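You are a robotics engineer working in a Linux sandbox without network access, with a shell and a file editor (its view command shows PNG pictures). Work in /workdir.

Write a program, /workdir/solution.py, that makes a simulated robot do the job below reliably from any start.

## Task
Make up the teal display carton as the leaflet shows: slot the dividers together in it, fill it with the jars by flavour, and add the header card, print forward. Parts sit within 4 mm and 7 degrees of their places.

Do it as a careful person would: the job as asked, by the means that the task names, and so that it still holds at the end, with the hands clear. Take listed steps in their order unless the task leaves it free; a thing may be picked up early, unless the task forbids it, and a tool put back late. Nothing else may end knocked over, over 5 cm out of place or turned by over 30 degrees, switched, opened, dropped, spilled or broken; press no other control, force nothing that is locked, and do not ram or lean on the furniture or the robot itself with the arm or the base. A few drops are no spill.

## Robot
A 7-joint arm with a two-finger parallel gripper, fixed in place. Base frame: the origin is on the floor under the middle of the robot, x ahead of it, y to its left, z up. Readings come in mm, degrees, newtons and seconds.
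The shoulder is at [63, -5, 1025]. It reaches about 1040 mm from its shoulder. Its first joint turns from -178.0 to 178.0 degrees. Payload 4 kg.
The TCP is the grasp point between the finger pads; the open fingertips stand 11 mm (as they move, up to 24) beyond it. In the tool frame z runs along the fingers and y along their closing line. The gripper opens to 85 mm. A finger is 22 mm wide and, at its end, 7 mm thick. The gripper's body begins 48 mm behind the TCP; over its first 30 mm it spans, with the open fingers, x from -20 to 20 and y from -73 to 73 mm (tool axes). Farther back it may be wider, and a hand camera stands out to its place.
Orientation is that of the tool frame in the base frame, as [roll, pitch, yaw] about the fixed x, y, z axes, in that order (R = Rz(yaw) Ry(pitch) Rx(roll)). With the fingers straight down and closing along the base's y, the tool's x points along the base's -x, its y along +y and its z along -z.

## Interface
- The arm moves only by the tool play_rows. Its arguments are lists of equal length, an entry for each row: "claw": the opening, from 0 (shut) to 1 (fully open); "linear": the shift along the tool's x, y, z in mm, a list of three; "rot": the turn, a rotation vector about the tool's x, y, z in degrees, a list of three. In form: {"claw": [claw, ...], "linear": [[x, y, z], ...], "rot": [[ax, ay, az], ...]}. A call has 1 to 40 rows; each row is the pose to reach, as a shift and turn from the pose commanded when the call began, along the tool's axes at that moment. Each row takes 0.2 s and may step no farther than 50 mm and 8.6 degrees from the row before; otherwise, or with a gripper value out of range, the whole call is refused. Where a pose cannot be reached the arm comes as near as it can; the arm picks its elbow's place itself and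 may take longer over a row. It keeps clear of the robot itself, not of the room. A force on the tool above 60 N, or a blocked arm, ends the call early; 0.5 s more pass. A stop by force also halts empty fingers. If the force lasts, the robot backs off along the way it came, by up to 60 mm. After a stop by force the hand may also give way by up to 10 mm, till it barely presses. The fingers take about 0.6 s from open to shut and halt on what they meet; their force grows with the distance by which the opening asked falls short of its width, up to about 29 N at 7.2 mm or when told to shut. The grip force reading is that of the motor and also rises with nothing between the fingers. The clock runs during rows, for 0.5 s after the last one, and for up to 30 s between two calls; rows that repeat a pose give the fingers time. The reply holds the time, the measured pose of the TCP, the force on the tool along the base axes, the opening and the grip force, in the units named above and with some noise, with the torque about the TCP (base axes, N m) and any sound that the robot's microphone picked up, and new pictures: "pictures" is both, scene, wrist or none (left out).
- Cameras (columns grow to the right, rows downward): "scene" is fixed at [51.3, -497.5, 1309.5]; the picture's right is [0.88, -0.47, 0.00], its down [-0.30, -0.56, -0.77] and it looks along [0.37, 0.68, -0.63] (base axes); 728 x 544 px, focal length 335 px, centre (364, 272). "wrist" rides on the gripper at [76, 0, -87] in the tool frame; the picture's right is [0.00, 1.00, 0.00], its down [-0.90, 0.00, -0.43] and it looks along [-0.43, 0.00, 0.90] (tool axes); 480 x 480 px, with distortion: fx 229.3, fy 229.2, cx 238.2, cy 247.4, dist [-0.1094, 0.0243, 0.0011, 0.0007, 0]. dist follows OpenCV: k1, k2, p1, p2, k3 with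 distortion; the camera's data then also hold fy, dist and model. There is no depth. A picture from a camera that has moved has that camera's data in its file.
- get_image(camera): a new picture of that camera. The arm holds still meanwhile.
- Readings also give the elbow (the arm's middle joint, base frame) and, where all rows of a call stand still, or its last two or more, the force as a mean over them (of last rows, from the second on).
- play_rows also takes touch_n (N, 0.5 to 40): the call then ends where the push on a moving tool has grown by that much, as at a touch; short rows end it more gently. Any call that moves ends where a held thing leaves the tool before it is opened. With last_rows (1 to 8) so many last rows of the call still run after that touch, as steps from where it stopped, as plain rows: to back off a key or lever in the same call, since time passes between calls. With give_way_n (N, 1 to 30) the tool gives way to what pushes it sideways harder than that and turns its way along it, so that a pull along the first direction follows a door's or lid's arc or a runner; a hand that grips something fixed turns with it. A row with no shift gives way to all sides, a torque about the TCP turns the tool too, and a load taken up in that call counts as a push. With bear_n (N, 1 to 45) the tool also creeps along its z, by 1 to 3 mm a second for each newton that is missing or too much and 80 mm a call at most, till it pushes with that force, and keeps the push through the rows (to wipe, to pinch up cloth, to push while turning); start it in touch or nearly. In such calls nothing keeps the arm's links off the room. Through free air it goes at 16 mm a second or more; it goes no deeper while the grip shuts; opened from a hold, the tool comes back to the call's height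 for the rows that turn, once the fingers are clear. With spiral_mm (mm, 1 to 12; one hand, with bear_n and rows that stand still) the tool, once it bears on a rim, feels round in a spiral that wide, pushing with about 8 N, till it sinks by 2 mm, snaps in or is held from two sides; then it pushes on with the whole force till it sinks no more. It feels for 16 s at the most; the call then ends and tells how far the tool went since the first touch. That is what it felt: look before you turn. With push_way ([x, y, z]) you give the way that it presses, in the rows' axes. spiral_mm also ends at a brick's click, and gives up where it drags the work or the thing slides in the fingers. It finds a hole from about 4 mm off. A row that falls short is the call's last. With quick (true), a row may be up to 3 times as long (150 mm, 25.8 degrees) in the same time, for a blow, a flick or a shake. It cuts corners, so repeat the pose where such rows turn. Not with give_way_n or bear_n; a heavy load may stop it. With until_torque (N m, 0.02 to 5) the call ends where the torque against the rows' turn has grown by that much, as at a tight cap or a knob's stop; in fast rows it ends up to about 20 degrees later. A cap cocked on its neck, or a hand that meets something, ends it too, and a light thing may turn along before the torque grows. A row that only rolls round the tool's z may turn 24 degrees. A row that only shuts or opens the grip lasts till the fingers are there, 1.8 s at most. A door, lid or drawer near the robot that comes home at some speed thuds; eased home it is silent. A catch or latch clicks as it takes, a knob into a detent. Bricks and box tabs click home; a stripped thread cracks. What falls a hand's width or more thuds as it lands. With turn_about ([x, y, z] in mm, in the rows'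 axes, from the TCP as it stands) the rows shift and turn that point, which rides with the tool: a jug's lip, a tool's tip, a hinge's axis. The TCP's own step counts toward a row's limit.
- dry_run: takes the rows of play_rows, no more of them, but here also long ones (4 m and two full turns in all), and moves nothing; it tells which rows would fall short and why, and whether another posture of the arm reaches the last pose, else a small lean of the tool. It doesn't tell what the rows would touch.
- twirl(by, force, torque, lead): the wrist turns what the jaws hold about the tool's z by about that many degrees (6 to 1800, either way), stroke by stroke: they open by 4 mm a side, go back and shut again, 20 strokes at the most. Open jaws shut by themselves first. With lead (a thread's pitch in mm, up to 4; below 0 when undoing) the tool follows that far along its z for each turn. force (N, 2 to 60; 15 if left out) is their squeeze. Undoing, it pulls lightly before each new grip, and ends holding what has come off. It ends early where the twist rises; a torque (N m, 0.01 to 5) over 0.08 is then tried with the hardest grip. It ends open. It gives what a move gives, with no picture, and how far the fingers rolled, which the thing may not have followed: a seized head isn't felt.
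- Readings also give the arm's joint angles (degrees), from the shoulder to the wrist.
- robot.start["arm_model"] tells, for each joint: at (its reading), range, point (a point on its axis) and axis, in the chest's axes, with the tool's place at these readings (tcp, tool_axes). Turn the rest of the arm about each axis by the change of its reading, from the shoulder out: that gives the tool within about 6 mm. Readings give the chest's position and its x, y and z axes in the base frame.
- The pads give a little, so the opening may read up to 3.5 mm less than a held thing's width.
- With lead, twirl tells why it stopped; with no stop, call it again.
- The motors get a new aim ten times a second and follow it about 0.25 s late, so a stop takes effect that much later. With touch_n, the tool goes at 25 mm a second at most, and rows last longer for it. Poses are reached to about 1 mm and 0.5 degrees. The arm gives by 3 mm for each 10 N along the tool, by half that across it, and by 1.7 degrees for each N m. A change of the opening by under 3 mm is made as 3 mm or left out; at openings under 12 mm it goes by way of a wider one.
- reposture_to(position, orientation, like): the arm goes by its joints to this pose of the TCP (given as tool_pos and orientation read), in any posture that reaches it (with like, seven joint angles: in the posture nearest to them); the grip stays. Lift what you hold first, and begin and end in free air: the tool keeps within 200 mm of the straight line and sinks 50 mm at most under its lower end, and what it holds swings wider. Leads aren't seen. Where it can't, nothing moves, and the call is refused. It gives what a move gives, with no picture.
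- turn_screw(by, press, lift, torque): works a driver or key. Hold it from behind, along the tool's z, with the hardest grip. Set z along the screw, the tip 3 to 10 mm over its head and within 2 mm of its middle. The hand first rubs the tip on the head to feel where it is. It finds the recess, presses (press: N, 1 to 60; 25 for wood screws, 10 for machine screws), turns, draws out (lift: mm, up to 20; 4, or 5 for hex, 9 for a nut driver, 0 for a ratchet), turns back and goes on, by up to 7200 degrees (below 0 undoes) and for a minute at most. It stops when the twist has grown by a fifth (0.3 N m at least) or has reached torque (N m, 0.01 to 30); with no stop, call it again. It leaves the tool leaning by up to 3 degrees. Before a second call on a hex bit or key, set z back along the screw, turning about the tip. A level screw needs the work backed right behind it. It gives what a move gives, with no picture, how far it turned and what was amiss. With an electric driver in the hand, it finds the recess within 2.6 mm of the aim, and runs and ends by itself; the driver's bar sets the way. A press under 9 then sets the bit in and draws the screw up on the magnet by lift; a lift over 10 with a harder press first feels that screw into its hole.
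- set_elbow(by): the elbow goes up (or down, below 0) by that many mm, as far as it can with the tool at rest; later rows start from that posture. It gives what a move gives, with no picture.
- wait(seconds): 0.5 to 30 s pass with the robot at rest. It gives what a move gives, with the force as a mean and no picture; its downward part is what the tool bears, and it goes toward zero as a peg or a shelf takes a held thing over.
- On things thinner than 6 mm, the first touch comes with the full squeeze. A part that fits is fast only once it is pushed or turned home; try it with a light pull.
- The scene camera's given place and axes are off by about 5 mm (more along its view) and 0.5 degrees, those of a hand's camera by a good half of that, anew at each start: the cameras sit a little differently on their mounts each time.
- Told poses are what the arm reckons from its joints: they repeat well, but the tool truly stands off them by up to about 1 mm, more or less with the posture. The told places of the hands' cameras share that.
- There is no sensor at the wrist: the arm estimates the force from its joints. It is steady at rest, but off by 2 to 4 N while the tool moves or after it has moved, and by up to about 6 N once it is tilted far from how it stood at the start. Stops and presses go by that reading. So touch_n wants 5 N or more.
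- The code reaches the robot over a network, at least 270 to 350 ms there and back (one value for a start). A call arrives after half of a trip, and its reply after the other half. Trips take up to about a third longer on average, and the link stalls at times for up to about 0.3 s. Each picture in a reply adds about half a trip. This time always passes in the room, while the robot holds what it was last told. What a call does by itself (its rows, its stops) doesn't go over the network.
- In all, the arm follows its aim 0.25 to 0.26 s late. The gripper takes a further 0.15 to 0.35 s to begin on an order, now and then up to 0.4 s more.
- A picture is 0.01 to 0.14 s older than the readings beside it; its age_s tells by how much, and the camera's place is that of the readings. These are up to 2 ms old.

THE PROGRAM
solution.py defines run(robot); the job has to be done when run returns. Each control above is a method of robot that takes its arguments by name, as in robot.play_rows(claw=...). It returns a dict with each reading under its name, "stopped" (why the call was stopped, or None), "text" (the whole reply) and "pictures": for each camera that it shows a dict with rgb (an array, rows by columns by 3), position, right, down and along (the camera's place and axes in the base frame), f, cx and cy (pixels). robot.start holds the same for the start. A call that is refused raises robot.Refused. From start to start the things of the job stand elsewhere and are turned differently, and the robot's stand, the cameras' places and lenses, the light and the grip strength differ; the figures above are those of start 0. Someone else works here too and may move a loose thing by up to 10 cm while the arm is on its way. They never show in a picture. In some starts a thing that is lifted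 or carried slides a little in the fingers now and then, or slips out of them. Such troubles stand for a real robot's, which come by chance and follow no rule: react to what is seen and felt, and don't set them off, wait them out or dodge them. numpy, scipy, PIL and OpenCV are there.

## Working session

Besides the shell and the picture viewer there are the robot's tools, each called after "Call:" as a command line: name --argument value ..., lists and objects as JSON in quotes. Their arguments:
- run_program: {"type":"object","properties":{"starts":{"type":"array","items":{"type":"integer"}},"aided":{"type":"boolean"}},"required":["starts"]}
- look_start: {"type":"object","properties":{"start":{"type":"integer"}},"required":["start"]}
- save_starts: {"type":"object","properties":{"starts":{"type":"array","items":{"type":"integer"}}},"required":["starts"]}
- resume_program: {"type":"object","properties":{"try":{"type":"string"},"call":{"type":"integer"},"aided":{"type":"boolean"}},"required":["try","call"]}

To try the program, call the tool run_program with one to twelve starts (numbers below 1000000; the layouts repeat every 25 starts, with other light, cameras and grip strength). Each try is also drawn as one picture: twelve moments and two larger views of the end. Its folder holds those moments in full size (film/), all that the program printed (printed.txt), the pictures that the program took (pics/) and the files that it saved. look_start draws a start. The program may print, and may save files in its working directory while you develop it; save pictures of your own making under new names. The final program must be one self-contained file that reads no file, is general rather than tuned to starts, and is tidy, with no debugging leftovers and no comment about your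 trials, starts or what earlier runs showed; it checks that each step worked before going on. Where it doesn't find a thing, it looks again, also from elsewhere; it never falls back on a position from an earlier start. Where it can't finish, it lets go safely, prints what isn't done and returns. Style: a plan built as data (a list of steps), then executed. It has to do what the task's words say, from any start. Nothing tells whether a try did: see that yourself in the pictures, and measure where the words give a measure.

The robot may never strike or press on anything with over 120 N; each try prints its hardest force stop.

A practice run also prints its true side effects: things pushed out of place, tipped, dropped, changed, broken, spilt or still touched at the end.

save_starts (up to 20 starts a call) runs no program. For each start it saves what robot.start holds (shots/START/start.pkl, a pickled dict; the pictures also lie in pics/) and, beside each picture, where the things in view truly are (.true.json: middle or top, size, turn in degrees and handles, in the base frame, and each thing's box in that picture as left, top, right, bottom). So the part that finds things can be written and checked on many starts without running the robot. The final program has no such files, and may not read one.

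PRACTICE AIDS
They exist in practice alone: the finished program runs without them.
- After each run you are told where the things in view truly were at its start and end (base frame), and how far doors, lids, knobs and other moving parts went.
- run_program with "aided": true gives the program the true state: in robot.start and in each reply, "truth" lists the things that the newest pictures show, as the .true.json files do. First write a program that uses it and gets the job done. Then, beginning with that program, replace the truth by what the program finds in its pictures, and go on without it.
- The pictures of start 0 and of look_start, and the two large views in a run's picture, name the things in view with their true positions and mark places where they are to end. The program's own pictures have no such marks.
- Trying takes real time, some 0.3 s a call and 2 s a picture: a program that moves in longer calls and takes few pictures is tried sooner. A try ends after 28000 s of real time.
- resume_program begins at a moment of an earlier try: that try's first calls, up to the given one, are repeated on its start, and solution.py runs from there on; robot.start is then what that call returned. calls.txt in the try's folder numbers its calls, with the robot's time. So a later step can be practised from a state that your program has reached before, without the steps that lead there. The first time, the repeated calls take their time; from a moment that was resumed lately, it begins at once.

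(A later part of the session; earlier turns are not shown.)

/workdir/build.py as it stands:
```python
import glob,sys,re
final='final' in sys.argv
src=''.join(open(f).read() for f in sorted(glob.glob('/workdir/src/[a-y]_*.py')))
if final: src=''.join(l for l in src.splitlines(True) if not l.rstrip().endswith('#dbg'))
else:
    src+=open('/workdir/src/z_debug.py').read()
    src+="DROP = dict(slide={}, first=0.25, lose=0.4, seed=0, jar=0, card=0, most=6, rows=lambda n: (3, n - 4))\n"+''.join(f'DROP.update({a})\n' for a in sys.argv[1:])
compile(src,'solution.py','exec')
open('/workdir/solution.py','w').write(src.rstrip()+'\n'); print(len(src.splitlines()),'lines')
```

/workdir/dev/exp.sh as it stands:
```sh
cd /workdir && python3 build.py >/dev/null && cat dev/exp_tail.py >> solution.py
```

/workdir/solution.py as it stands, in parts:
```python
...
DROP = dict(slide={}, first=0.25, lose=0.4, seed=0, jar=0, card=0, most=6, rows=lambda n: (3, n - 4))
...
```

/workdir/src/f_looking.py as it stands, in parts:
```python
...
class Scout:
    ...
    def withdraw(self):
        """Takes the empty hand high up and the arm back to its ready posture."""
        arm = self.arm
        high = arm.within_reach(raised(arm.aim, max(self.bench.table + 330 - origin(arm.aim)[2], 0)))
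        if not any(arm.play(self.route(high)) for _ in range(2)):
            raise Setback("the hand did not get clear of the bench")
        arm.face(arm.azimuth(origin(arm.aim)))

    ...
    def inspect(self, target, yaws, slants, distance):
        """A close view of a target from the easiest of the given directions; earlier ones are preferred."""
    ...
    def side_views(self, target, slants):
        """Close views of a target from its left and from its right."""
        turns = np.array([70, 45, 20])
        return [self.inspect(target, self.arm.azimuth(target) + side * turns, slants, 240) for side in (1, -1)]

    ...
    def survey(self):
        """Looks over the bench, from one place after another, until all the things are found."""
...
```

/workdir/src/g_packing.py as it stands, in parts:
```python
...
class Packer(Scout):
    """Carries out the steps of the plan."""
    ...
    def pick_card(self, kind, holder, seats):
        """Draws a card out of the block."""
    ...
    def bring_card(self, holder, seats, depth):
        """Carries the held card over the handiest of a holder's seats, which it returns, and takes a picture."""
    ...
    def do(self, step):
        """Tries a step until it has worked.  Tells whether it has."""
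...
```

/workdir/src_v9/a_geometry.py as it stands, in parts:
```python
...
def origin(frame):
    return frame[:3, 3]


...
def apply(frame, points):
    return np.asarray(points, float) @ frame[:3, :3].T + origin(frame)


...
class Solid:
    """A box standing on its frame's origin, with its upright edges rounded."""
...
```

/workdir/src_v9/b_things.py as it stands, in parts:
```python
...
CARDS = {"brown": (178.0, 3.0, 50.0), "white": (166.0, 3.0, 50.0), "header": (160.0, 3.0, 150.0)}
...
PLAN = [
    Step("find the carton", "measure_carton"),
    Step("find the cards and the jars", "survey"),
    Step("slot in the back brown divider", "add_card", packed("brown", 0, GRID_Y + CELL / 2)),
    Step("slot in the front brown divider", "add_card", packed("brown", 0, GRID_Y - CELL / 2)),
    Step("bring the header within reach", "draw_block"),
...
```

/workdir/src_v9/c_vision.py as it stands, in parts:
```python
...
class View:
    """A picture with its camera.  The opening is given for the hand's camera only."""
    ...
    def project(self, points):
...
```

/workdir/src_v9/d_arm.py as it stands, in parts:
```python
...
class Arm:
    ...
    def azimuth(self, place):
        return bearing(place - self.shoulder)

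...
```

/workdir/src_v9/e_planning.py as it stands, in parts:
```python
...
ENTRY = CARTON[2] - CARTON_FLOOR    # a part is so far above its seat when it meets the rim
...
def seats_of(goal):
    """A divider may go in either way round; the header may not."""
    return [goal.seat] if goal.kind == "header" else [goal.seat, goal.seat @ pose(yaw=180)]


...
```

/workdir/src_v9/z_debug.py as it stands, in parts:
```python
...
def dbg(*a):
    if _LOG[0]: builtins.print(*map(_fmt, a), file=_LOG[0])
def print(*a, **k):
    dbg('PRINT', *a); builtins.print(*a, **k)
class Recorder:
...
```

```bash
cd /workdir; python3 build.py final; sed -n 1,215p src/c_vision.py
```

```text
1965 lines
# ------------------------------------------------------------------- vision

class View:
    """A picture with its camera.  The opening is given for the hand's camera only."""

    def __init__(self, picture, opening=None, correction=np.eye(4)):
        self.rgb = np.asarray(picture["rgb"], np.float32)
        self.focal = np.array([picture["f"], picture.get("fy", picture["f"])])
        self.centre = np.array([picture["cx"], picture["cy"]])
        self.distortion = np.array(picture.get("dist", np.zeros(5)), float)
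        self.told = pose(picture["position"])
        axes = np.column_stack([picture["right"], picture["down"], picture["along"]])
        self.told[:3, :3] = Rotation.from_matrix(axes).as_matrix()
        self.frame = self.told @ correction
        self.opening = opening

    @property
    def eye(self):
        return origin(self.frame)

    def project(self, points):
        local = (points - self.eye) @ self.frame[:3, :3]
        x, y = (np.clip(local[..., k] / np.maximum(local[..., 2], 1e-3), -4, 4) for k in (0, 1))
        k1, k2, p1, p2, k3 = self.distortion
        r = x * x + y * y
        gain = 1 + r * (k1 + r * (k2 + r * k3))
        bent = [x * gain + 2 * p1 * x * y + p2 * (r + 2 * x * x), y * gain + 2 * p2 * x * y + p1 * (r + 2 * y * y)]
        return np.stack(bent, -1) * self.focal + self.centre

    def shows(self, pixels):
        """Which pixels are in the picture and clear of the gripper."""
        rows, columns = self.rgb.shape[:2]
        inside = ((pixels > 5) & (pixels < (columns - 6, rows - 6))).all(-1)
        if self.opening is None:
            return inside
        x, y = np.moveaxis((pixels - self.centre) / self.focal, -1, 0)
        off_finger = np.maximum(np.abs(np.abs(x) - (self.opening / 2 + 4) / 122) - 0.11, 0)
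        return inside & (y < np.minimum(0.06 + 1.5 * off_finger, 0.2 + 0.3 * off_finger))

    def colours(self, pixels):
        flat = pixels.reshape(len(pixels), -1, 2).astype(np.float32)
        found = cv2.remap(self.rgb, flat, None, cv2.INTER_LINEAR, borderMode=cv2.BORDER_REPLICATE)
        return found.reshape(pixels.shape[:-1] + (3,))

    def measure(self, points, quality):
        """A quality of the colour seen at each point; NaN where it is out of sight."""
        pixels = self.project(points)
        return np.where(self.shows(pixels), quality(self.colours(pixels)), np.nan)

    def thin_lines(self):
        """The view with only what is thin and lighter than its surroundings left in it."""
        lines = copy(self)
        lines.rgb = cv2.morphologyEx(self.rgb, cv2.MORPH_TOPHAT, np.ones((5, 5), np.uint8))
        return lines

    def hidden(self, points, solids, margin=0.0):
        rays = points[:, None] + unit(self.eye - points)[:, None] * np.arange(3, 200, 2.5)[:, None]
        covered = np.zeros(len(points), bool)
        for solid in solids:
            covered |= solid.distance(rays).min(1) < margin
        return covered


def ramp(value, low, high):
    return np.clip((value - low) / (high - low), 0, 1)


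def hsv(rgb):
    flat = cv2.cvtColor(np.asarray(rgb, np.float32).reshape(-1, 1, 3) / 255, cv2.COLOR_RGB2HSV)
    return np.moveaxis(flat.reshape(np.shape(rgb)), -1, 0)


def teal(rgb):
    hue, saturation, value = hsv(rgb)
    return ramp(np.abs(hue - 180), 30, 20) * ramp(saturation, 0.2, 0.4) * ramp(value, 0.03, 0.08)


def yellow(rgb):
    hue, saturation, value = hsv(rgb)
    return ramp(np.abs(hue - 64), 20, 13) * ramp(saturation, 0.35, 0.55) * ramp(value, 0.1, 0.2)


def white(rgb):
    _, saturation, value = hsv(rgb)
    return ramp(saturation, 0.3, 0.15) * ramp(value, 0.2, 0.4)


def mean_seen(values, missing=0.0):
    """The mean over the first axis that leaves out NaN."""
    count = np.isfinite(values).sum(0)
    return np.where(count > 0, np.nansum(values, 0) / np.maximum(count, 1), missing)


class Chart:
    """A square grid over the table, on which patterns are searched for."""

    def __init__(self, middle, span, step):
        ticks = np.arange(-span, span + step, step)
        self.step = step
        self.points = np.stack(np.meshgrid(middle[0] + ticks, middle[1] + ticks, [0.0], indexing="ij"), -1)[:, :, 0]

    def layer(self, views, quality, height, shift=0.0):
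        return np.array([view.measure(self.points + Z * height + shift, quality) for view in views], np.float32)

    def shifted(self, layer, offset):
        shift = np.float32([[1, 0, -offset[1] / self.step], [0, 1, -offset[0] / self.step]])
        return cv2.warpAffine(layer, shift, layer.shape[::-1])

    def search(self, probes, yaws, count=1):
        """The best distinct matches, as (score, place, yaw), for probes given as (layer, points, weight)."""
        probes = [(np.float32(layer * weight / len(points)), points) for layer, points, weight in probes]
        scores = np.array([sum(self.shifted(layer, x * right + y * back) for layer, points in probes for x, y in points)
                           for right, back in heading(np.add.outer(yaws, (0, 90)))])
        peaks = np.argwhere(scores == maximum_filter(scores, 5))
        return [(scores[k, i, j], self.points[i, j], yaws[k]) for k, i, j in peaks[np.argsort(-scores[tuple(peaks.T)])[:count]]]


# How red, green and blue change when an edge is crossed in its outward direction.
DARKER, LESS_RED, LESS_TEAL = (-0.33, -0.33, -0.33), (-1, 0, 0), (0, -0.4, -0.6)
OFF_TEAL, ANY_CHANGE = (0.8, -0.2, -0.2), (0, 0, 0)


def edge(start, end, outward, change, count):
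    """Samples of a straight edge, as rows of point, half stretch, outward direction and change of colour."""
    start, run = np.array(start, float), np.subtract(end, start)
    points = start + (np.arange(count)[:, None] + 0.5) / count * run
    stretch = unit(run) * min(3.0, 0.4 * np.linalg.norm(run) / count)
    return np.hstack([points, np.tile(np.concatenate([stretch, outward, change]), (count, 1))])


def peak(slope, offsets, reach):
    """Where each row of slopes peaks within reach, and how high."""
    rows = np.arange(len(slope))
    top = np.where(np.abs(offsets) <= reach, slope, -np.inf).argmax(1)
    before, at, after = (slope[rows, top + k] for k in (-1, 0, 1))
    shift = np.clip(0.5 * (before - after) / np.minimum(before - 2 * at + after, -1e-6), -1, 1)
    return offsets[top] + shift * (offsets[1] - offsets[0]), np.where((at >= before) & (at >= after), at, 0)


class Trace:
    """The places where a view shows the sampled edges of a thing, within reach pixels of where they should be."""

    def __init__(self, view, frame, edges, reach):
        points = apply(frame, edges[:, :3])
        pixels = view.project(points)
        along = view.project(points + edges[:, 3:6] @ frame[:3, :3].T) - pixels
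        outward = view.project(points + edges[:, 6:9] @ frame[:3, :3].T) - pixels
        normals = unit(along[:, ::-1] * (1, -1))
        normals *= np.sign((normals * outward).sum(1, keepdims=True))
        offsets = np.arange(-reach - 2, reach + 2.1, 0.25)
        grid = (pixels[:, None, None] + offsets[:, None, None] * normals[:, None, None]
                + np.linspace(-1, 1, 5)[:, None] * along[:, None, None])
        slopes, change = 4 * gaussian_filter1d(view.colours(grid).mean(2), 2.0, axis=1, order=1), edges[:, None, 9:]
        slope = np.where(change.any(-1), (slopes * change).sum(-1), np.linalg.norm(slopes, axis=-1) / 2)
        found, strength = peak(slope, offsets, reach)
        shown = view.shows(pixels)
        good = shown & (strength > 4)
        self.view, self.expected = view, shown.sum()
        self.points, self.normals = edges[good, :3], normals[good]
        self.pixels = (pixels + found[:, None] * normals)[good]

    def misses(self, frame):
        return ((self.view.project(apply(frame, self.points)) - self.pixels) * self.normals).sum(1)


def fit_edges(sights, place, spread, reaches):
    """Fits parameters, which start at zero, so that edges lie where the views show them.

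    A sight is a view with edge samples; place(parameters) gives a frame for each.
    Returns the parameters and, for each sight, how many samples agree and how many should.
    """
    values = np.zeros(len(spread))
    for reach in reaches:
        traces = [Trace(view, frame, edges, reach) for (view, edges), frame in zip(sights, place(values))]

        def misses(trial):
            found = np.concatenate([trace.misses(frame) for trace, frame in zip(traces, place(trial))])
            soft = reach / 5
            return np.concatenate([np.sign(found) * soft * np.sqrt(np.log1p((found / soft) ** 2)), trial / spread])

        values = least_squares(misses, values, x_scale=spread, max_nfev=25).x
    agreed = [(np.abs(trace.misses(frame)) < 0.9).sum() for trace, frame in zip(traces, place(values))]
    return values, np.array(agreed), np.array([trace.expected for trace in traces])


@dataclass(order=True)
class Fit:
    """A frame found in pictures, and the share of the thing's edges that agree with it."""
    share: float
    frame: np.ndarray = field(default=None, compare=False)


def in_sight(view, frame, edges, solids, margin=0.0):
    """The edge samples that no solid hides; the first is kept so that there always is one."""
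    keep = ~view.hidden(apply(frame, edges[:, :3]), solids, margin)
    keep[0] = True
    return edges[keep]


def spot_carton(view):
    """Roughly where a view shows a teal patch of the carton's size within the arm's reach."""
    chart = Chart((0, 0), 1150, 10)
    patch = mean_seen(chart.layer([view], teal, TABLE + CARTON[2] / 2))
    distance = np.linalg.norm(chart.points, axis=-1)
    inside = list(itertools.product((-60, -30, 0, 30, 60), repeat=2))
    around = 190 * heading(np.arange(0, 360, 20))[:, :2]
    score, place, _ = chart.search([(patch * (distance > 200) * (distance < 1000), inside, 1), (patch, around, -1)], [0])[0]
    return place if score > 0.3 else None


def search_carton(view, near, table):
    """The carton's frame, up to quarter turns, from its outline."""
    chart = Chart(near, 270, 3)
    rim, foot = (chart.layer([view], teal, height)[0] for height in (table + CARTON[2], table))
```

```bash
cd /workdir; grep -n "^def \|^class " src/c_vision.py | sed -n '10,60p'; sed -n '/^def search_block/,/^def search_card/p' src/c_vision.py | head -50;  sed -n '/^class JarSearch/,$p' src/c_vision.py
```

```text
131:def peak(slope, offsets, reach):
140:class Trace:
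166:def fit_edges(sights, place, spread, reaches):
187:class Fit:
193:def in_sight(view, frame, edges, solids, margin=0.0):
200:def spot_carton(view):
211:def search_carton(view, near, table):
224:def carton_edges(eye):
244:def carton_sight(view, carton, solids=()):
248:def fit_carton(view, carton, solids, reaches=(8, 4, 2), rise=0.01):
259:def calibrate(views, carton):
272:def search_block(views, near, table, stock, yaws):
297:def card_edges(kind, eye):
312:def fit_card(view, card, solids=()):
324:def card_shift(view, card):
334:def print_share(view, header):
349:def search_lean(view, block, seat):
363:def fit_block(views, block, cards, solids):
387:def search_card(views, kind, planes, shifts, span, depth, solids):
404:class Lid:
433:def match_lids(lids, flavours):
440:def search_lids(views, near, span, height):
463:def fit_lid(view, middle):
488:def shades(rgb, hue):
496:def jar_edges():
514:class JarSearch:
def search_block(views, near, table, stock, yaws):
    """The likeliest frames of the block, from the header's print, the white dividers and the cut edges on top."""
    chart = Chart(near, 520, 5)

    def common(seen, quality, height):
        """Where views agree on a colour; a card that one of them shows edge on is but a thin line."""
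        layers = np.nan_to_num([chart.layer(seen, quality, table + height, shift) for shift in 2.2 * heading(np.arange(0, 360, 72))])
        best, second = np.sort(layers.max(0), 0)[:-3:-1]
        return best * (0.3 + 0.7 * second)

    def along(kinds, places, back=0.0):
        return [origin(card.seat)[:2] + (x, back) for card in stock if card.kind in kinds for x in places]

    face, ends, dividers = (-70, -45, -15, 15, 45, 70), (-95, 95), ["brown", "white"]
    print_, band, strips = common(views, yellow, 108), common(views, teal, 126), common(views, white, 52)
    tops = common([view.thin_lines() for view in views], lambda rgb: ramp(rgb.mean(-1), 8, 30), 56)
    probes = [(print_, along(["header"], face, -4), 1.5), (print_, along(["header"], ends), -0.5),
              (band, along(["header"], face, -5), 1.0), (band, along(["header"], ends), -0.5),
              (strips, along(["white"], face), 1.0), (strips, along(["white"], ends), -0.5),
              (strips, along(["brown"], face), -0.5), (tops, along(dividers, face), 2.0),
              (tops, along(dividers, face[::2], -14) + along(dividers, face[1::2], 14), -1.5)]
    matches = chart.search([probe for probe in probes if probe[1]], yaws, 8)
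    return [pose(place + Z * table, yaw) for score, place, yaw in matches if score > max(0.7, matches[0][0] - 0.7)]


def card_edges(kind, eye):
    """The top and the ends of an upright card, for an eye given in the card's frame."""
    length, thick, top = CARDS[kind]
    front = np.sign(eye[1]) if abs(eye[1]) > 0.12 * (eye[2] - top) else 0
    heights, count = ((20, top - 5), 12) if kind == "header" else ((15, top - 5), 5)
    found = []
    for s in (-1, 1):
        found.append(edge((6 - length / 2, s * thick / 2, top), (length / 2 - 6, s * thick / 2, top), s * Y,
                          DARKER, 7 if s == front else 14))
        if front:
            x, y = s * length / 2, thick / 2 * (front if s * eye[0] < length / 2 else -front)
            found.append(edge(*((x, y, z) for z in heights), s * X, ANY_CHANGE, count))
    return np.vstack(found)


def fit_card(view, card, solids=()):
    """How well a view shows the top edge of an upright card, and how that edge is shifted sideways and turned."""
    length, thick, top = card.size
    change = DARKER if card.size == CARDS["header"] else LESS_RED
    edges = np.vstack([edge((10 - length / 2, s * thick / 2, top), (length / 2 - 10, s * thick / 2, top),
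                            s * Y, change, 50) for s in (-1, 1)])
    (shift, turn), agreed, expected = fit_edges([(view, in_sight(view, card.frame, edges, solids))],
                                                lambda v: [card.frame @ pose(Y * v[0], v[1])], np.array([2.0, 0.5]), (4, 2))
    dbg('fit_card', shift, turn, agreed, expected)  #dbg
    return Fit(agreed[0] / max(expected[0], 16), pose(Y * shift, turn))
class JarSearch:
    """Finds a jar in any attitude by its white and coloured bands."""

    def __init__(self, views, hue):
        self.views = views
        self.shades = [shades(cv2.GaussianBlur(view.rgb, (0, 0), 0.7), hue) for view in views]
        self.points, self.normals, self.across, self.falls = jar_edges()

    def places(self, near, span, table, solids):
        """The free places around which the views show most of both white and the colour."""
        places = np.vstack([Chart(near, span, 8).points.reshape(-1, 3) + Z * (table + z) for z in range(25, 120, 10)])
        mixed = []
        for view, shade in zip(self.views, self.shades):
            pixels = view.project(places)
            column, row = np.int32(pixels.clip(0, np.subtract(shade.shape[1::-1], 1))).T
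            borders = cv2.blur(ramp(-(shade - cv2.blur(shade, (9, 9))).prod(-1), 0, 0.02), (35, 35))
            mixed.append(np.where(view.shows(pixels), np.minimum(borders[row, column], 0.2), np.nan))
        score = np.nansum(mixed, 0) / (np.isfinite(mixed).sum(0) + 1)
        return places[np.argsort(-score * (room_at(places, solids) > 15))[:2000]]

    def likeness(self, middles, axes, reach):
        """How clearly the views show the edges of jars, from samples so far to either side of them."""
        total = count = 0
        for view, shade in zip(self.views, self.shades):
            sight = unit(view.eye - middles)
            side = unit(np.cross(axes, sight))
            bases = np.stack([np.cross(side, axes), side, axes], 1)
            pixels = [view.project(middles[:, None] + (self.points + s * reach * self.across) @ bases) for s in (-1, 1)]
            inner, outer = (cv2.remap(shade, np.float32(one), None, cv2.INTER_LINEAR) for one in pixels)
            facing = np.maximum(np.einsum("nij,nj->ni", bases, sight) @ self.normals.T, 0) * view.shows(pixels[0])
            total += (facing * np.tanh(3 * ((inner - outer) * self.falls).sum(-1))).sum(1)
            count += facing.sum(1)
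        return total / (count + 15)

    def best(self, near, span, table, solids):
        """The best match clear of the solids, found by mutation and selection."""
        def score(reach):
            return self.likeness(middles, axes, reach) * (room_at(middles, solids) > 15) * (middles[:, 2] > table + 20)

        random = np.random.default_rng(len(self.views))
        middles, axes = random.choice(self.places(near, span, table, solids), 20000), unit(random.normal(size=(20000, 3)))
        for spread, reach, kept in np.geomspace((7, 7, 400), (0.4, 2.5, 10), 15):
            chosen = np.resize(np.argsort(-score(reach))[:int(kept)], 2000)
            middles = middles[chosen] + random.normal(0, spread, (2000, 3))
            axes = unit(axes[chosen] + random.normal(0, spread / 30, (2000, 3)))
            middles[-200:] += 12 * axes[-200:]      # end for end, the bands look much the same
            axes[-200:] *= -1
        share, middle, axis = max(zip(score(2.5), middles, axes), key=lambda found: found[0])
        return Fit(share, pose(middle, bearing(-axis), np.degrees(np.arccos(axis[2]))) @ pose(-Z * JAR[2] / 2))
```

```bash
cd /workdir; cat dev/rec.py; cat > dev/exp_tail.py <<'E'

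def run(robot):
    robot = Recorder(robot)
    p = Packer(robot); arm, bench = p.arm, p.bench
    p.do(PLAN[0]); p.do(PLAN[1])
    out = open('falls.pkl', 'wb')
    for step in (PLAN[2], PLAN[3], PLAN[5]):
        goal = step.part
        try:
            DROP['card'] = 0
            p.pick_card(goal.kind, bench.carton, seats_of(goal))
            DROP['card'] = 1; DROP['rows'] = lambda n: (1, n - 5)
            p.bring_card(bench.carton, seats_of(goal), ENTRY)
        except Setback as e:
            print(e)
        DROP['card'] = 0
        try:
            p.withdraw(); p.survey()
            target = origin(p.missed_at) * (1, 1, 0) * 0.6 + 0.4 * origin(p.last_held) * (1, 1, 0) + Z * (bench.table + 20)
            arm.claw = 0.0
            views = p.side_views(target, (25, 15)) + [p.inspect(target, arm.azimuth(target) + np.array([0, 30, -30]), (0, 10, 20), 260)]
            truth = [x for x in arm.reply.get('truth') or [] if 'strip' in x['name']]
            pickle.dump(dict(kind=goal.kind, views=[dict(vars(v), rgb=np.uint8(v.rgb)) for v in views], last=p.last_held, missed=p.missed_at, table=bench.table,
                             solids=[vars(s) for s in bench.solids()], truth=truth, carton=bench.carton, block=bench.block), out); out.flush()
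        except Setback as e:
            print(e)
E
sh dev/exp.sh
```

```text
import pickle,cv2,numpy as np,sys,glob
def load(run):
    d=glob.glob(f'/workdir/runs/{run}*')[0] if not glob.glob(f'/workdir/runs/{run}') else f'/workdir/runs/{run}'
    f=open(d+'/replies.pkl','rb'); out=[]
    while True:
        try: out.append(pickle.load(f))
        except Exception: break
    return out
def dec(r):
    r=dict(r); r['pictures']={c:dict(p,rgb=cv2.imdecode(p['rgb'],1)) for c,p in r['pictures'].items()}; return r
if __name__=='__main__':
    # rec.py run cols scale n[@x0,y0,x1,y1] ...
    R=load(sys.argv[1]); cols=int(sys.argv[2]); sc=float(sys.argv[3]); T=[]
    for a in sys.argv[4:]:
        if ':' in a: r,a=a.split(':'); R=load(r)
        n,*c=a.split('@'); im=list(dec(R[int(n)][2])['pictures'].values())[0]['rgb'][:,:,::-1]
        if c: x0,y0,x1,y1=map(int,c[0].split(',')); im=im[y0:y1,x0:x1]
        im=cv2.resize(im,None,fx=sc,fy=sc,interpolation=cv2.INTER_CUBIC if sc>1 else cv2.INTER_AREA); cv2.putText(im,n,(3,14),0,0.5,(255,0,255),1); T.append(im)
    h=max(t.shape[0] for t in T); w=max(t.shape[1] for t in T); M=np.zeros((h*-(-len(T)//cols),w*cols,3),np.uint8)
    for k,t in enumerate(T): M[k//cols*h:k//cols*h+t.shape[0],k%cols*w:k%cols*w+t.shape[1]]=t
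    cv2.imwrite('/workdir/dev/m.png',M)
```

Call:
run_program --starts '[721,722,723,724,725,726,727,728,729,730]' --aided true

```text
start 721: the program ran to its end; ended at 221 s after 62 calls; force stops 0; side effects: none; picture: runs/052_start721/film.png
truly, at the start (base frame, mm): display carton middle [585.0, -176.0, 767.0], turned -138.0 degrees; brown divider strip middle [703.0, 105.0, 771.0], turned -149.0 degrees; white divider strip middle [744.0, 34.0, 771.0], turned -149.0 degrees; brown divider strip middle [724.0, 69.0, 771.0], turned -149.0 degrees; white divider strip middle [765.0, -1.0, 771.0], turned -149.0 degrees; header card middle [785.0, -35.0, 821.0], turned -149.0 degrees; orange trial jar middle [633.0, 175.0, 782.0], turned -57.0 degrees; orange trial jar middle [466.0, -27.0, 782.0], turned -159.0 degrees; orange trial jar middle [442.0, -281.0, 782.0], turned 102.0 degrees; lemon trial jar middle [543.0, 23.0, 782.0], turned -41.0 degrees; lemon trial jar middle [389.0, -187.0, 782.0], turned -68.0 degrees; lemon trial jar middle [503.0, -351.0, 782.0], turned 103.0 degrees; guava trial jar middle [509.0, 110.0, 782.0], turned 159.0 degrees; guava trial jar middle [423.0, -99.0, 782.0], turned -111.0 degrees; guava trial jar middle [280.0, -183.0, 782.0], turned 54.0 degrees
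truly, at the end (base frame, mm): display carton middle [585.0, -176.0, 767.0], turned -138.0 degrees; brown divider strip middle [575.0, -19.0, 741.0], turned -145.0 degrees; white divider strip middle [600.0, -122.0, 787.0], turned 143.0 degrees; brown divider strip middle [649.0, -29.0, 775.0], turned -153.0 degrees; white divider strip middle [784.0, 6.0, 771.0], turned -149.0 degrees; header card middle [802.0, -27.0, 821.0], turned -149.0 degrees; orange trial jar middle [633.0, 175.0, 782.0], turned -57.0 degrees; orange trial jar middle [466.0, -27.0, 782.0], turned -159.0 degrees; orange trial jar middle [442.0, -281.0, 782.0], turned 102.0 degrees; lemon trial jar middle [543.0, 23.0, 782.0], turned -41.0 degrees; lemon trial jar middle [389.0, -187.0, 782.0], turned -68.0 degrees; lemon trial jar middle [503.0, -351.0, 782.0], turned 103.0 degrees; guava trial jar middle [509.0, 110.0, 782.0], turned 159.0 degrees; guava trial jar middle [423.0, -99.0, 782.0], turned -111.0 degrees; guava trial jar middle [280.0, -183.0, 782.0], turned 54.0 degrees; slotted block middle [765.0, 38.0, 751.0], turned -149.0 degrees
the brown card has slipped out of the fingers
the brown card has slipped out of the fingers
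the white card has slipped out of the fingers

start 722: the program ran to its end; ended at 209 s after 60 calls; force stops 0; side effects: none; picture: runs/052_start722/film.png
truly, at the start (base frame, mm): display carton middle [585.0, -110.0, 767.0], turned -138.0 degrees; brown divider strip middle [709.0, 85.0, 771.0], turned -145.0 degrees; white divider strip middle [756.0, 18.0, 771.0], turned -145.0 degrees; brown divider strip middle [733.0, 51.0, 771.0], turned -145.0 degrees; white divider strip middle [780.0, -16.0, 771.0], turned -145.0 degrees; header card middle [802.0, -48.0, 821.0], turned -145.0 degrees; orange trial jar middle [667.0, 190.0, 782.0], turned 17.0 degrees; orange trial jar middle [472.0, 30.0, 782.0], turned -150.0 degrees; orange trial jar middle [441.0, -260.0, 782.0], turned 21.0 degrees; lemon trial jar middle [556.0, 71.0, 782.0], turned -43.0 degrees; lemon trial jar middle [381.0, -164.0, 782.0], turned 124.0 degrees; lemon trial jar middle [574.0, -337.0, 782.0], turned -22.0 degrees; guava trial jar middle [587.0, 142.0, 782.0], turned -46.0 degrees; guava trial jar middle [404.0, -30.0, 782.0], turned -83.0 degrees; guava trial jar middle [291.0, -81.0, 782.0], turned 9.0 degrees
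truly, at the end (base frame, mm): display carton middle [585.0, -110.0, 767.0], turned -138.0 degrees; brown divider strip middle [677.0, -40.0, 797.0], turned -136.0 degrees; white divider strip middle [756.0, 17.0, 771.0], turned -145.0 degrees; brown divider strip middle [646.0, 19.0, 786.0], turned -145.0 degrees; white divider strip middle [780.0, -16.0, 771.0], turned -145.0 degrees; header card middle [802.0, -48.0, 821.0], turned -145.0 degrees; orange trial jar middle [667.0, 190.0, 782.0], turned 17.0 degrees; orange trial jar middle [472.0, 30.0, 782.0], turned -150.0 degrees; orange trial jar middle [441.0, -260.0, 782.0], turned 21.0 degrees; lemon trial jar middle [556.0, 71.0, 782.0], turned -43.0 degrees; lemon trial jar middle [381.0, -164.0, 782.0], turned 124.0 degrees; lemon trial jar middle [574.0, -337.0, 782.0], turned -22.0 degrees; guava trial jar middle [587.0, 142.0, 782.0], turned -46.0 degrees; guava trial jar middle [404.0, -30.0, 782.0], turned -83.0 degrees; guava trial jar middle [291.0, -81.0, 782.0], turned 9.0 degrees; slotted block middle [758.0, 15.0, 751.0], turned -145.0 degrees
the brown card has slipped out of the fingers
the brown card has slipped out of the fingers
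the fingers met something on their way to the white card

start 723: the program ran to its end; ended at 215 s after 61 calls; force stops 0; side effects: none; picture: runs/052_start723/film.png
truly, at the start (base frame, mm): display carton middle [626.0, -73.0, 767.0], turned -132.0 degrees; brown divider strip middle [718.0, 148.0, 771.0], turned -137.0 degrees; white divider strip middle [774.0, 88.0, 771.0], turned -137.0 degrees; brown divider strip middle [746.0, 118.0, 771.0], turned -137.0 degrees; white divider strip middle [802.0, 58.0, 771.0], turned -137.0 degrees; header card middle [829.0, 30.0, 821.0], turned -137.0 degrees; orange trial jar middle [676.0, 272.0, 782.0], turned 8.0 degrees; orange trial jar middle [473.0, 36.0, 782.0], turned -5.0 degrees; orange trial jar middle [462.0, -218.0, 782.0], turned -86.0 degrees; lemon trial jar middle [546.0, 89.0, 782.0], turned -24.0 degrees; lemon trial jar middle [403.0, -132.0, 782.0], turned -56.0 degrees; lemon trial jar middle [531.0, -343.0, 782.0], turned 93.0 degrees; guava trial jar middle [635.0, 153.0, 782.0], turned -58.0 degrees; guava trial jar middle [371.0, -16.0, 782.0], turned -151.0 degrees; guava trial jar middle [319.0, -75.0, 782.0], turned -149.0 degrees
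truly, at the end (base frame, mm): display carton middle [626.0, -73.0, 767.0], turned -132.0 degrees; brown divider strip middle [721.0, 147.0, 771.0], turned -137.0 degrees; white divider strip middle [654.0, 40.0, 795.0], turned 177.0 degrees; brown divider strip middle [688.0, 36.0, 787.0], turned -113.0 degrees; white divider strip middle [804.0, 56.0, 771.0], turned -137.0 degrees; header card middle [829.0, 29.0, 821.0], turned -137.0 degrees; orange trial jar middle [676.0, 272.0, 782.0], turned 8.0 degrees; orange trial jar middle [473.0, 36.0, 782.0], turned -5.0 degrees; orange trial jar middle [462.0, -218.0, 782.0], turned -86.0 degrees; lemon trial jar middle [546.0, 89.0, 782.0], turned -24.0 degrees; lemon trial jar middle [403.0, -132.0, 782.0], turned -56.0 degrees; lemon trial jar middle [531.0, -343.0, 782.0], turned 93.0 degrees; guava trial jar middle [635.0, 153.0, 782.0], turned -58.0 degrees; guava trial jar middle [371.0, -16.0, 782.0], turned -151.0 degrees; guava trial jar middle [319.0, -75.0, 782.0], turned -149.0 degrees; slotted block middle [778.0, 84.0, 751.0], turned -137.0 degrees
the brown card has slipped out of the fingers
the brown card has slipped out of the fingers
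the white card has slipped out of the fingers

start 724: the program ran to its end; ended at 224 s after 62 calls; force stops 0; side effects: none; picture: runs/052_start724/film.png
truly, at the start (base frame, mm): display carton middle [560.0, -170.0, 767.0], turned -48.0 degrees; brown divider strip middle [711.0, 53.0, 771.0], turned -157.0 degrees; white divider strip middle [743.0, -22.0, 771.0], turned -157.0 degrees; brown divider strip middle [727.0, 15.0, 771.0], turned -157.0 degrees; white divider strip middle [760.0, -60.0, 771.0], turned -157.0 degrees; header card middle [775.0, -96.0, 821.0], turned -157.0 degrees; orange trial jar middle [679.0, 144.0, 782.0], turned -10.0 degrees; orange trial jar middle [442.0, -81.0, 782.0], turned -49.0 degrees; orange trial jar middle [421.0, -352.0, 782.0], turned -17.0 degrees; lemon trial jar middle [489.0, -20.0, 782.0], turned 164.0 degrees; lemon trial jar middle [408.0, -247.0, 782.0], turned 39.0 degrees; lemon trial jar middle [513.0, -418.0, 782.0], turned -54.0 degrees; guava trial jar middle [584.0, 83.0, 782.0], turned -11.0 degrees; guava trial jar middle [382.0, -139.0, 782.0], turned -56.0 degrees; guava trial jar middle [325.0, -207.0, 782.0], turned -24.0 degrees; drink mix display leaflet middle [839.0, -333.0, 873.0], turned -120.0 degrees
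truly, at the end (base frame, mm): display carton middle [560.0, -170.0, 767.0], turned -48.0 degrees; brown divider strip middle [564.0, -126.0, 776.0], turned 148.0 degrees; white divider strip middle [748.0, -22.0, 790.0], turned -156.0 degrees; brown divider strip middle [686.0, -29.0, 763.0], turned -153.0 degrees; white divider strip middle [760.0, -61.0, 771.0], turned -157.0 degrees; header card middle [775.0, -95.0, 821.0], turned -157.0 degrees; orange trial jar middle [679.0, 144.0, 782.0], turned -10.0 degrees; orange trial jar middle [442.0, -81.0, 782.0], turned -49.0 degrees; orange trial jar middle [421.0, -352.0, 782.0], turned -17.0 degrees; lemon trial jar middle [489.0, -20.0, 782.0], turned 164.0 degrees; lemon trial jar middle [408.0, -247.0, 782.0], turned 39.0 degrees; lemon trial jar middle [513.0, -418.0, 782.0], turned -54.0 degrees; guava trial jar middle [584.0, 83.0, 782.0], turned -11.0 degrees; guava trial jar middle [382.0, -139.0, 782.0], turned -56.0 degrees; guava trial jar middle [325.0, -207.0, 782.0], turned -24.0 degrees; slotted block middle [745.0, -26.0, 751.0], turned -157.0 degrees
the brown card has slipped out of the fingers
the brown card has slipped out of the fingers
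the white card has slipped out of the fingers

start 725: the program ran to its end; ended at 230 s after 62 calls; force stops 0; side effects: none; picture: runs/052_start725/film.png
truly, at the start (base frame, mm): display carton middle [611.0, -192.0, 767.0], turned -135.0 degrees; brown divider strip middle [736.0, -29.0, 771.0], turned -136.0 degrees; white divider strip middle [793.0, -88.0, 771.0], turned -136.0 degrees; brown divider strip middle [765.0, -58.0, 771.0], turned -136.0 degrees; white divider strip middle [821.0, -118.0, 771.0], turned -136.0 degrees; header card middle [848.0, -146.0, 821.0], turned -136.0 degrees; orange trial jar middle [736.0, 63.0, 782.0], turned -147.0 degrees; orange trial jar middle [502.0, -54.0, 782.0], turned -55.0 degrees; orange trial jar middle [488.0, -331.0, 782.0], turned -27.0 degrees; lemon trial jar middle [567.0, -6.0, 782.0], turned -37.0 degrees; lemon trial jar middle [448.0, -249.0, 782.0], turned -74.0 degrees; lemon trial jar middle [577.0, -376.0, 782.0], turned -14.0 degrees; guava trial jar middle [649.0, 27.0, 782.0], turned -29.0 degrees; guava trial jar middle [454.0, -118.0, 782.0], turned 138.0 degrees; guava trial jar middle [331.0, -239.0, 782.0], turned -50.0 degrees
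truly, at the end (base frame, mm): display carton middle [611.0, -192.0, 767.0], turned -135.0 degrees; brown divider strip middle [631.0, -175.0, 775.0], turned -135.0 degrees; white divider strip middle [632.0, -156.0, 783.0], turned -180.0 degrees; brown divider strip middle [749.0, -42.0, 763.0], turned -136.0 degrees; white divider strip middle [823.0, -119.0, 771.0], turned -136.0 degrees; header card middle [852.0, -149.0, 821.0], turned -136.0 degrees; orange trial jar middle [736.0, 63.0, 782.0], turned -147.0 degrees; orange trial jar middle [502.0, -54.0, 782.0], turned -55.0 degrees; orange trial jar middle [488.0, -331.0, 782.0], turned -27.0 degrees; lemon trial jar middle [567.0, -6.0, 782.0], turned -37.0 degrees; lemon trial jar middle [448.0, -249.0, 782.0], turned -74.0 degrees; lemon trial jar middle [577.0, -376.0, 782.0], turned -14.0 degrees; guava trial jar middle [649.0, 27.0, 782.0], turned -29.0 degrees; guava trial jar middle [454.0, -118.0, 782.0], turned 138.0 degrees; guava trial jar middle [331.0, -239.0, 782.0], turned -50.0 degrees; slotted block middle [797.0, -92.0, 751.0], turned -136.0 degrees
the brown card has slipped out of the fingers
the brown card has slipped out of the fingers
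the white card has slipped out of the fingers

start 726: the program ran to its end; ended at 227 s after 62 calls; force stops 0; side effects: none; picture: runs/052_start726/film.png
truly, at the start (base frame, mm): display carton middle [620.0, -198.0, 767.0], turned -144.0 degrees; brown divider strip middle [749.0, 72.0, 771.0], turned -166.0 degrees; white divider strip middle [768.0, -7.0, 771.0], turned -166.0 degrees; brown divider strip middle [759.0, 33.0, 771.0], turned -166.0 degrees; white divider strip middle [778.0, -47.0, 771.0], turned -166.0 degrees; header card middle [788.0, -85.0, 821.0], turned -166.0 degrees; orange trial jar middle [716.0, 178.0, 782.0], turned -51.0 degrees; orange trial jar middle [476.0, -43.0, 782.0], turned -47.0 degrees; orange trial jar middle [486.0, -304.0, 782.0], turned -25.0 degrees; lemon trial jar middle [520.0, 44.0, 782.0], turned 25.0 degrees; lemon trial jar middle [371.0, -237.0, 782.0], turned -71.0 degrees; lemon trial jar middle [576.0, -389.0, 782.0], turned -28.0 degrees; guava trial jar middle [577.0, 92.0, 782.0], turned -43.0 degrees; guava trial jar middle [397.0, -148.0, 782.0], turned -55.0 degrees; guava trial jar middle [301.0, -180.0, 782.0], turned 164.0 degrees
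truly, at the end (base frame, mm): display carton middle [620.0, -198.0, 767.0], turned -144.0 degrees; brown divider strip middle [665.0, 47.0, 757.0], turned -162.0 degrees; white divider strip middle [765.0, -7.0, 771.0], turned -166.0 degrees; brown divider strip middle [623.0, -178.0, 773.0], turned -146.0 degrees; white divider strip middle [778.0, -47.0, 771.0], turned -166.0 degrees; header card middle [787.0, -84.0, 821.0], turned -166.0 degrees; orange trial jar middle [716.0, 178.0, 782.0], turned -51.0 degrees; orange trial jar middle [476.0, -43.0, 782.0], turned -47.0 degrees; orange trial jar middle [486.0, -304.0, 782.0], turned -25.0 degrees; lemon trial jar middle [520.0, 44.0, 782.0], turned 25.0 degrees; lemon trial jar middle [371.0, -237.0, 782.0], turned -71.0 degrees; lemon trial jar middle [576.0, -389.0, 782.0], turned -28.0 degrees; guava trial jar middle [577.0, 92.0, 782.0], turned -43.0 degrees; guava trial jar middle [397.0, -148.0, 782.0], turned -55.0 degrees; guava trial jar middle [301.0, -180.0, 782.0], turned 164.0 degrees; slotted block middle [769.0, -10.0, 751.0], turned -166.0 degrees
the brown card has slipped out of the fingers
the brown card has slipped out of the fingers
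the white card has slipped out of the fingers

start 727: the program ran to its end; ended at 228 s after 61 calls; force stops 0; side effects: none; picture: runs/052_start727/film.png
truly, at the start (base frame, mm): display carton middle [565.0, -240.0, 767.0], turned -131.0 degrees; brown divider strip middle [745.0, -4.0, 771.0], turned -158.0 degrees; white divider strip middle [775.0, -80.0, 771.0], turned -158.0 degrees; brown divider strip middle [760.0, -42.0, 771.0], turned -158.0 degrees; white divider strip middle [790.0, -119.0, 771.0], turned -158.0 degrees; header card middle [805.0, -155.0, 821.0], turned -158.0 degrees; orange trial jar middle [711.0, 93.0, 782.0], turned -47.0 degrees; orange trial jar middle [461.0, -86.0, 782.0], turned -54.0 degrees; orange trial jar middle [366.0, -365.0, 782.0], turned 70.0 degrees; lemon trial jar middle [529.0, -32.0, 782.0], turned -37.0 degrees; lemon trial jar middle [364.0, -248.0, 782.0], turned 112.0 degrees; lemon trial jar middle [497.0, -418.0, 782.0], turned 70.0 degrees; guava trial jar middle [581.0, 48.0, 782.0], turned -119.0 degrees; guava trial jar middle [334.0, -160.0, 782.0], turned 84.0 degrees; guava trial jar middle [271.0, -225.0, 782.0], turned 115.0 degrees
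truly, at the end (base frame, mm): display carton middle [565.0, -240.0, 767.0], turned -131.0 degrees; brown divider strip middle [603.0, -272.0, 795.0], turned -131.0 degrees; white divider strip middle [669.0, -126.0, 777.0], turned 178.0 degrees; brown divider strip middle [673.0, -79.0, 756.0], turned -148.0 degrees; white divider strip middle [791.0, -120.0, 771.0], turned -158.0 degrees; header card middle [805.0, -155.0, 821.0], turned -158.0 degrees; orange trial jar middle [711.0, 93.0, 782.0], turned -47.0 degrees; orange trial jar middle [461.0, -86.0, 782.0], turned -54.0 degrees; orange trial jar middle [366.0, -365.0, 782.0], turned 70.0 degrees; lemon trial jar middle [529.0, -32.0, 782.0], turned -37.0 degrees; lemon trial jar middle [364.0, -248.0, 782.0], turned 112.0 degrees; lemon trial jar middle [497.0, -418.0, 782.0], turned 70.0 degrees; guava trial jar middle [581.0, 48.0, 782.0], turned -119.0 degrees; guava trial jar middle [334.0, -160.0, 782.0], turned 84.0 degrees; guava trial jar middle [271.0, -225.0, 782.0], turned 115.0 degrees; slotted block middle [777.0, -84.0, 751.0], turned -158.0 degrees
the brown card has slipped out of the fingers
the brown card has slipped out of the fingers
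the white card has slipped out of the fingers

start 728: the program ran to its end; ended at 207 s after 58 calls; force stops 0; side effects: none; picture: runs/052_start728/film.png
truly, at the start (base frame, mm): display carton middle [673.0, -199.0, 767.0], turned -93.0 degrees; brown divider strip middle [583.0, 28.0, 771.0], turned -89.0 degrees; white divider strip middle [665.0, 29.0, 771.0], turned -89.0 degrees; brown divider strip middle [624.0, 28.0, 771.0], turned -89.0 degrees; white divider strip middle [706.0, 29.0, 771.0], turned -89.0 degrees; header card middle [745.0, 29.0, 821.0], turned -89.0 degrees; orange trial jar middle [637.0, 195.0, 782.0], turned 75.0 degrees; orange trial jar middle [507.0, -191.0, 782.0], turned -83.0 degrees; orange trial jar middle [670.0, -366.0, 782.0], turned 82.0 degrees; lemon trial jar middle [516.0, -113.0, 782.0], turned 24.0 degrees; lemon trial jar middle [583.0, -348.0, 782.0], turned -112.0 degrees; lemon trial jar middle [812.0, -363.0, 782.0], turned 58.0 degrees; guava trial jar middle [501.0, -12.0, 782.0], turned 5.0 degrees; guava trial jar middle [498.0, -282.0, 782.0], turned 74.0 degrees; guava trial jar middle [506.0, -365.0, 782.0], turned 79.0 degrees; thread guard middle [550.0, 385.0, 744.0], turned 180.0 degrees
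truly, at the end (base frame, mm): display carton middle [673.0, -199.0, 767.0], turned -93.0 degrees; brown divider strip middle [646.0, -186.0, 773.0], turned 108.0 degrees; white divider strip middle [615.0, -34.0, 763.0], turned -134.0 degrees; brown divider strip middle [565.0, -53.0, 753.0], turned -171.0 degrees; white divider strip middle [705.0, 29.0, 771.0], turned -90.0 degrees; header card middle [743.0, 29.0, 821.0], turned -90.0 degrees; orange trial jar middle [637.0, 195.0, 782.0], turned 75.0 degrees; orange trial jar middle [507.0, -191.0, 782.0], turned -83.0 degrees; orange trial jar middle [670.0, -366.0, 782.0], turned 82.0 degrees; lemon trial jar middle [516.0, -113.0, 782.0], turned 24.0 degrees; lemon trial jar middle [583.0, -348.0, 782.0], turned -112.0 degrees; lemon trial jar middle [812.0, -363.0, 782.0], turned 58.0 degrees; guava trial jar middle [501.0, -12.0, 782.0], turned 5.0 degrees; guava trial jar middle [498.0, -282.0, 782.0], turned 74.0 degrees; guava trial jar middle [506.0, -365.0, 782.0], turned 79.0 degrees; slotted block middle [667.0, 29.0, 751.0], turned -90.0 degrees
the brown card has slipped out of the fingers
the brown card has slipped out of the fingers
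the white card has slipped out of the fingers

start 729: the program ran to its end; ended at 224 s after 61 calls; force stops 0; side effects: none; picture: runs/052_start729/film.png
truly, at the start (base frame, mm): display carton middle [613.0, -155.0, 767.0], turned 137.0 degrees; brown divider strip middle [732.0, 22.0, 771.0], turned -129.0 degrees; white divider strip middle [796.0, -29.0, 771.0], turned -129.0 degrees; brown divider strip middle [764.0, -4.0, 771.0], turned -129.0 degrees; white divider strip middle [828.0, -55.0, 771.0], turned -129.0 degrees; header card middle [858.0, -79.0, 821.0], turned -129.0 degrees; orange trial jar middle [680.0, 127.0, 782.0], turned 172.0 degrees; orange trial jar middle [502.0, -64.0, 782.0], turned 118.0 degrees; orange trial jar middle [438.0, -302.0, 782.0], turned -36.0 degrees; lemon trial jar middle [534.0, 27.0, 782.0], turned -34.0 degrees; lemon trial jar middle [399.0, -230.0, 782.0], turned 135.0 degrees; lemon trial jar middle [540.0, -383.0, 782.0], turned 117.0 degrees; guava trial jar middle [608.0, 86.0, 782.0], turned -52.0 degrees; guava trial jar middle [398.0, -102.0, 782.0], turned 3.0 degrees; guava trial jar middle [342.0, -177.0, 782.0], turned -93.0 degrees
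truly, at the end (base frame, mm): display carton middle [613.0, -155.0, 767.0], turned 137.0 degrees; brown divider strip middle [601.0, -132.0, 774.0], turned 172.0 degrees; white divider strip middle [780.0, -15.0, 767.0], turned -128.0 degrees; brown divider strip middle [681.0, -9.0, 783.0], turned -159.0 degrees; white divider strip middle [830.0, -56.0, 771.0], turned -128.0 degrees; header card middle [859.0, -79.0, 821.0], turned -128.0 degrees; orange trial jar middle [680.0, 127.0, 782.0], turned 172.0 degrees; orange trial jar middle [502.0, -64.0, 782.0], turned 118.0 degrees; orange trial jar middle [438.0, -302.0, 782.0], turned -36.0 degrees; lemon trial jar middle [534.0, 27.0, 782.0], turned -34.0 degrees; lemon trial jar middle [399.0, -230.0, 782.0], turned 135.0 degrees; lemon trial jar middle [540.0, -383.0, 782.0], turned 117.0 degrees; guava trial jar middle [608.0, 86.0, 782.0], turned -52.0 degrees; guava trial jar middle [398.0, -102.0, 782.0], turned 3.0 degrees; guava trial jar middle [342.0, -177.0, 782.0], turned -93.0 degrees; slotted block middle [800.0, -33.0, 751.0], turned -128.0 degrees
the brown card has slipped out of the fingers
the brown card has slipped out of the fingers
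the white card has slipped out of the fingers

start 730: the program ran to its end; ended at 212 s after 60 calls; force stops 0; side effects: none; picture: runs/052_start730/film.png
truly, at the start (base frame, mm): display carton middle [623.0, 327.0, 767.0], turned -44.0 degrees; brown divider strip middle [413.0, 461.0, 771.0], turned -39.0 degrees; white divider strip middle [465.0, 524.0, 771.0], turned -39.0 degrees; brown divider strip middle [439.0, 492.0, 771.0], turned -39.0 degrees; white divider strip middle [491.0, 556.0, 771.0], turned -39.0 degrees; header card middle [516.0, 586.0, 821.0], turned -39.0 degrees; orange trial jar middle [329.0, 604.0, 782.0], turned -29.0 degrees; orange trial jar middle [491.0, 220.0, 782.0], turned 22.0 degrees; orange trial jar middle [774.0, 232.0, 782.0], turned -145.0 degrees; lemon trial jar middle [425.0, 284.0, 782.0], turned 51.0 degrees; lemon trial jar middle [652.0, 159.0, 782.0], turned 45.0 degrees; lemon trial jar middle [840.0, 285.0, 782.0], turned 47.0 degrees; guava trial jar middle [344.0, 338.0, 782.0], turned 149.0 degrees; guava trial jar middle [562.0, 180.0, 782.0], turned 33.0 degrees; guava trial jar middle [626.0, 71.0, 782.0], turned -140.0 degrees
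truly, at the end (base frame, mm): display carton middle [623.0, 327.0, 767.0], turned -44.0 degrees; brown divider strip middle [448.0, 443.0, 763.0], turned -40.0 degrees; white divider strip middle [600.0, 343.0, 769.0], turned -134.0 degrees; brown divider strip middle [424.0, 472.0, 766.0], turned -40.0 degrees; white divider strip middle [490.0, 555.0, 771.0], turned -40.0 degrees; header card middle [515.0, 585.0, 821.0], turned -40.0 degrees; orange trial jar middle [329.0, 604.0, 782.0], turned -29.0 degrees; orange trial jar middle [491.0, 220.0, 782.0], turned 22.0 degrees; orange trial jar middle [774.0, 232.0, 782.0], turned -145.0 degrees; lemon trial jar middle [425.0, 284.0, 782.0], turned 51.0 degrees; lemon trial jar middle [652.0, 159.0, 782.0], turned 45.0 degrees; lemon trial jar middle [840.0, 285.0, 782.0], turned 47.0 degrees; guava trial jar middle [344.0, 338.0, 782.0], turned 149.0 degrees; guava trial jar middle [562.0, 180.0, 782.0], turned 33.0 degrees; guava trial jar middle [626.0, 71.0, 782.0], turned -140.0 degrees; slotted block middle [466.0, 526.0, 751.0], turned -40.0 degrees
the brown card has slipped out of the fingers
the brown card has slipped out of the fingers
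the white card has slipped out of the fingers
```

```bash
cd /workdir; python3 build.py final
```

```text
1965 lines
```

```bash
cd /workdir/dev; cat > falls.py <<'E'
import pickle,glob,sys,numpy as np,cv2,types
S=types.ModuleType('S'); sys.modules['S']=S
src=''.join(open(f).read() for f in sorted(glob.glob('/workdir/src/[a-y]_*.py')))
exec(compile(src+'\ndef dbg(*a): pass\n','S','exec'),S.__dict__)
from S import *
def load(pat='05[2-9]*'):
    out=[]
    for p in sorted(glob.glob(f'/workdir/runs/{pat}/falls.pkl')):
        f=open(p,'rb'); k=0; seen=[]
        while True:
            try: d=pickle.load(f)
            except EOFError: break
            vs=[]
            for v in d['views']:
                w=View.__new__(View); w.__dict__.update(v); w.rgb=np.float32(w.rgb); vs.append(w)
            d['views']=vs; d['solids']=[Solid(**s) for s in d['solids']]; d['name']=p.split('/')[-2][-3:]+'abc'[k]; k+=1
            d['loose']=[t for t in d['truth'] if min(np.linalg.norm(apply(s.frame,Z*25)-t['centre']) for s in d['solids'])>6]
            d['mine']=[t for t in d['loose'] if d['kind'] in t['name']]
            out.append(d)
    return out
def crop(v,c,r=110,size=200,frames=(),kind='brown'):
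    p=v.project(np.array(c,float)); im=cv2.getRectSubPix(np.uint8(v.rgb),(2*r,2*r),tuple(map(float,p)))[:,:,::-1]
    im=cv2.resize(im,(size,size),interpolation=cv2.INTER_AREA if size<2*r else cv2.INTER_CUBIC)
    for f in frames:
        L=CARDS[kind][0]/2
        q=(v.project(apply(f,[(-L,0,0),(L,0,0),(L,0,50),(-L,0,50)]))-p)*size/(2*r)+size/2
        for k,x in enumerate(q): cv2.circle(im,tuple(map(int,x)),2,(255,0,0) if k<2 else (0,0,255),-1)
    return im
def mont(T,cols):
    h,w=T[0].shape[:2]; M=np.zeros((h*-(-len(T)//cols),w*cols,3),np.uint8)
    for k,t in enumerate(T): M[k//cols*h:k//cols*h+h,k%cols*w:k%cols*w+w]=t
    cv2.imwrite('/workdir/dev/m.png',M)
if __name__=='__main__':
    T=[]
    for d in load():
        t=min(d['mine'],key=lambda t:np.linalg.norm((t['centre']-origin(d['missed']))[:2]))
        im=crop(d['views'][2],t['centre'],115,230); cv2.putText(im,f"{d['name']} {t['tilt']}",(3,14),0,0.5,(255,0,255),1); T.append(im)
    mont(T,6)
E
python3 falls.py
```

```text
Traceback (most recent call last):
  File "/workdir/dev/falls.py", line 36, in <module>
    t=min(d['mine'],key=lambda t:np.linalg.norm((t['centre']-origin(d['missed']))[:2]))
ValueError: min() iterable argument is empty
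```

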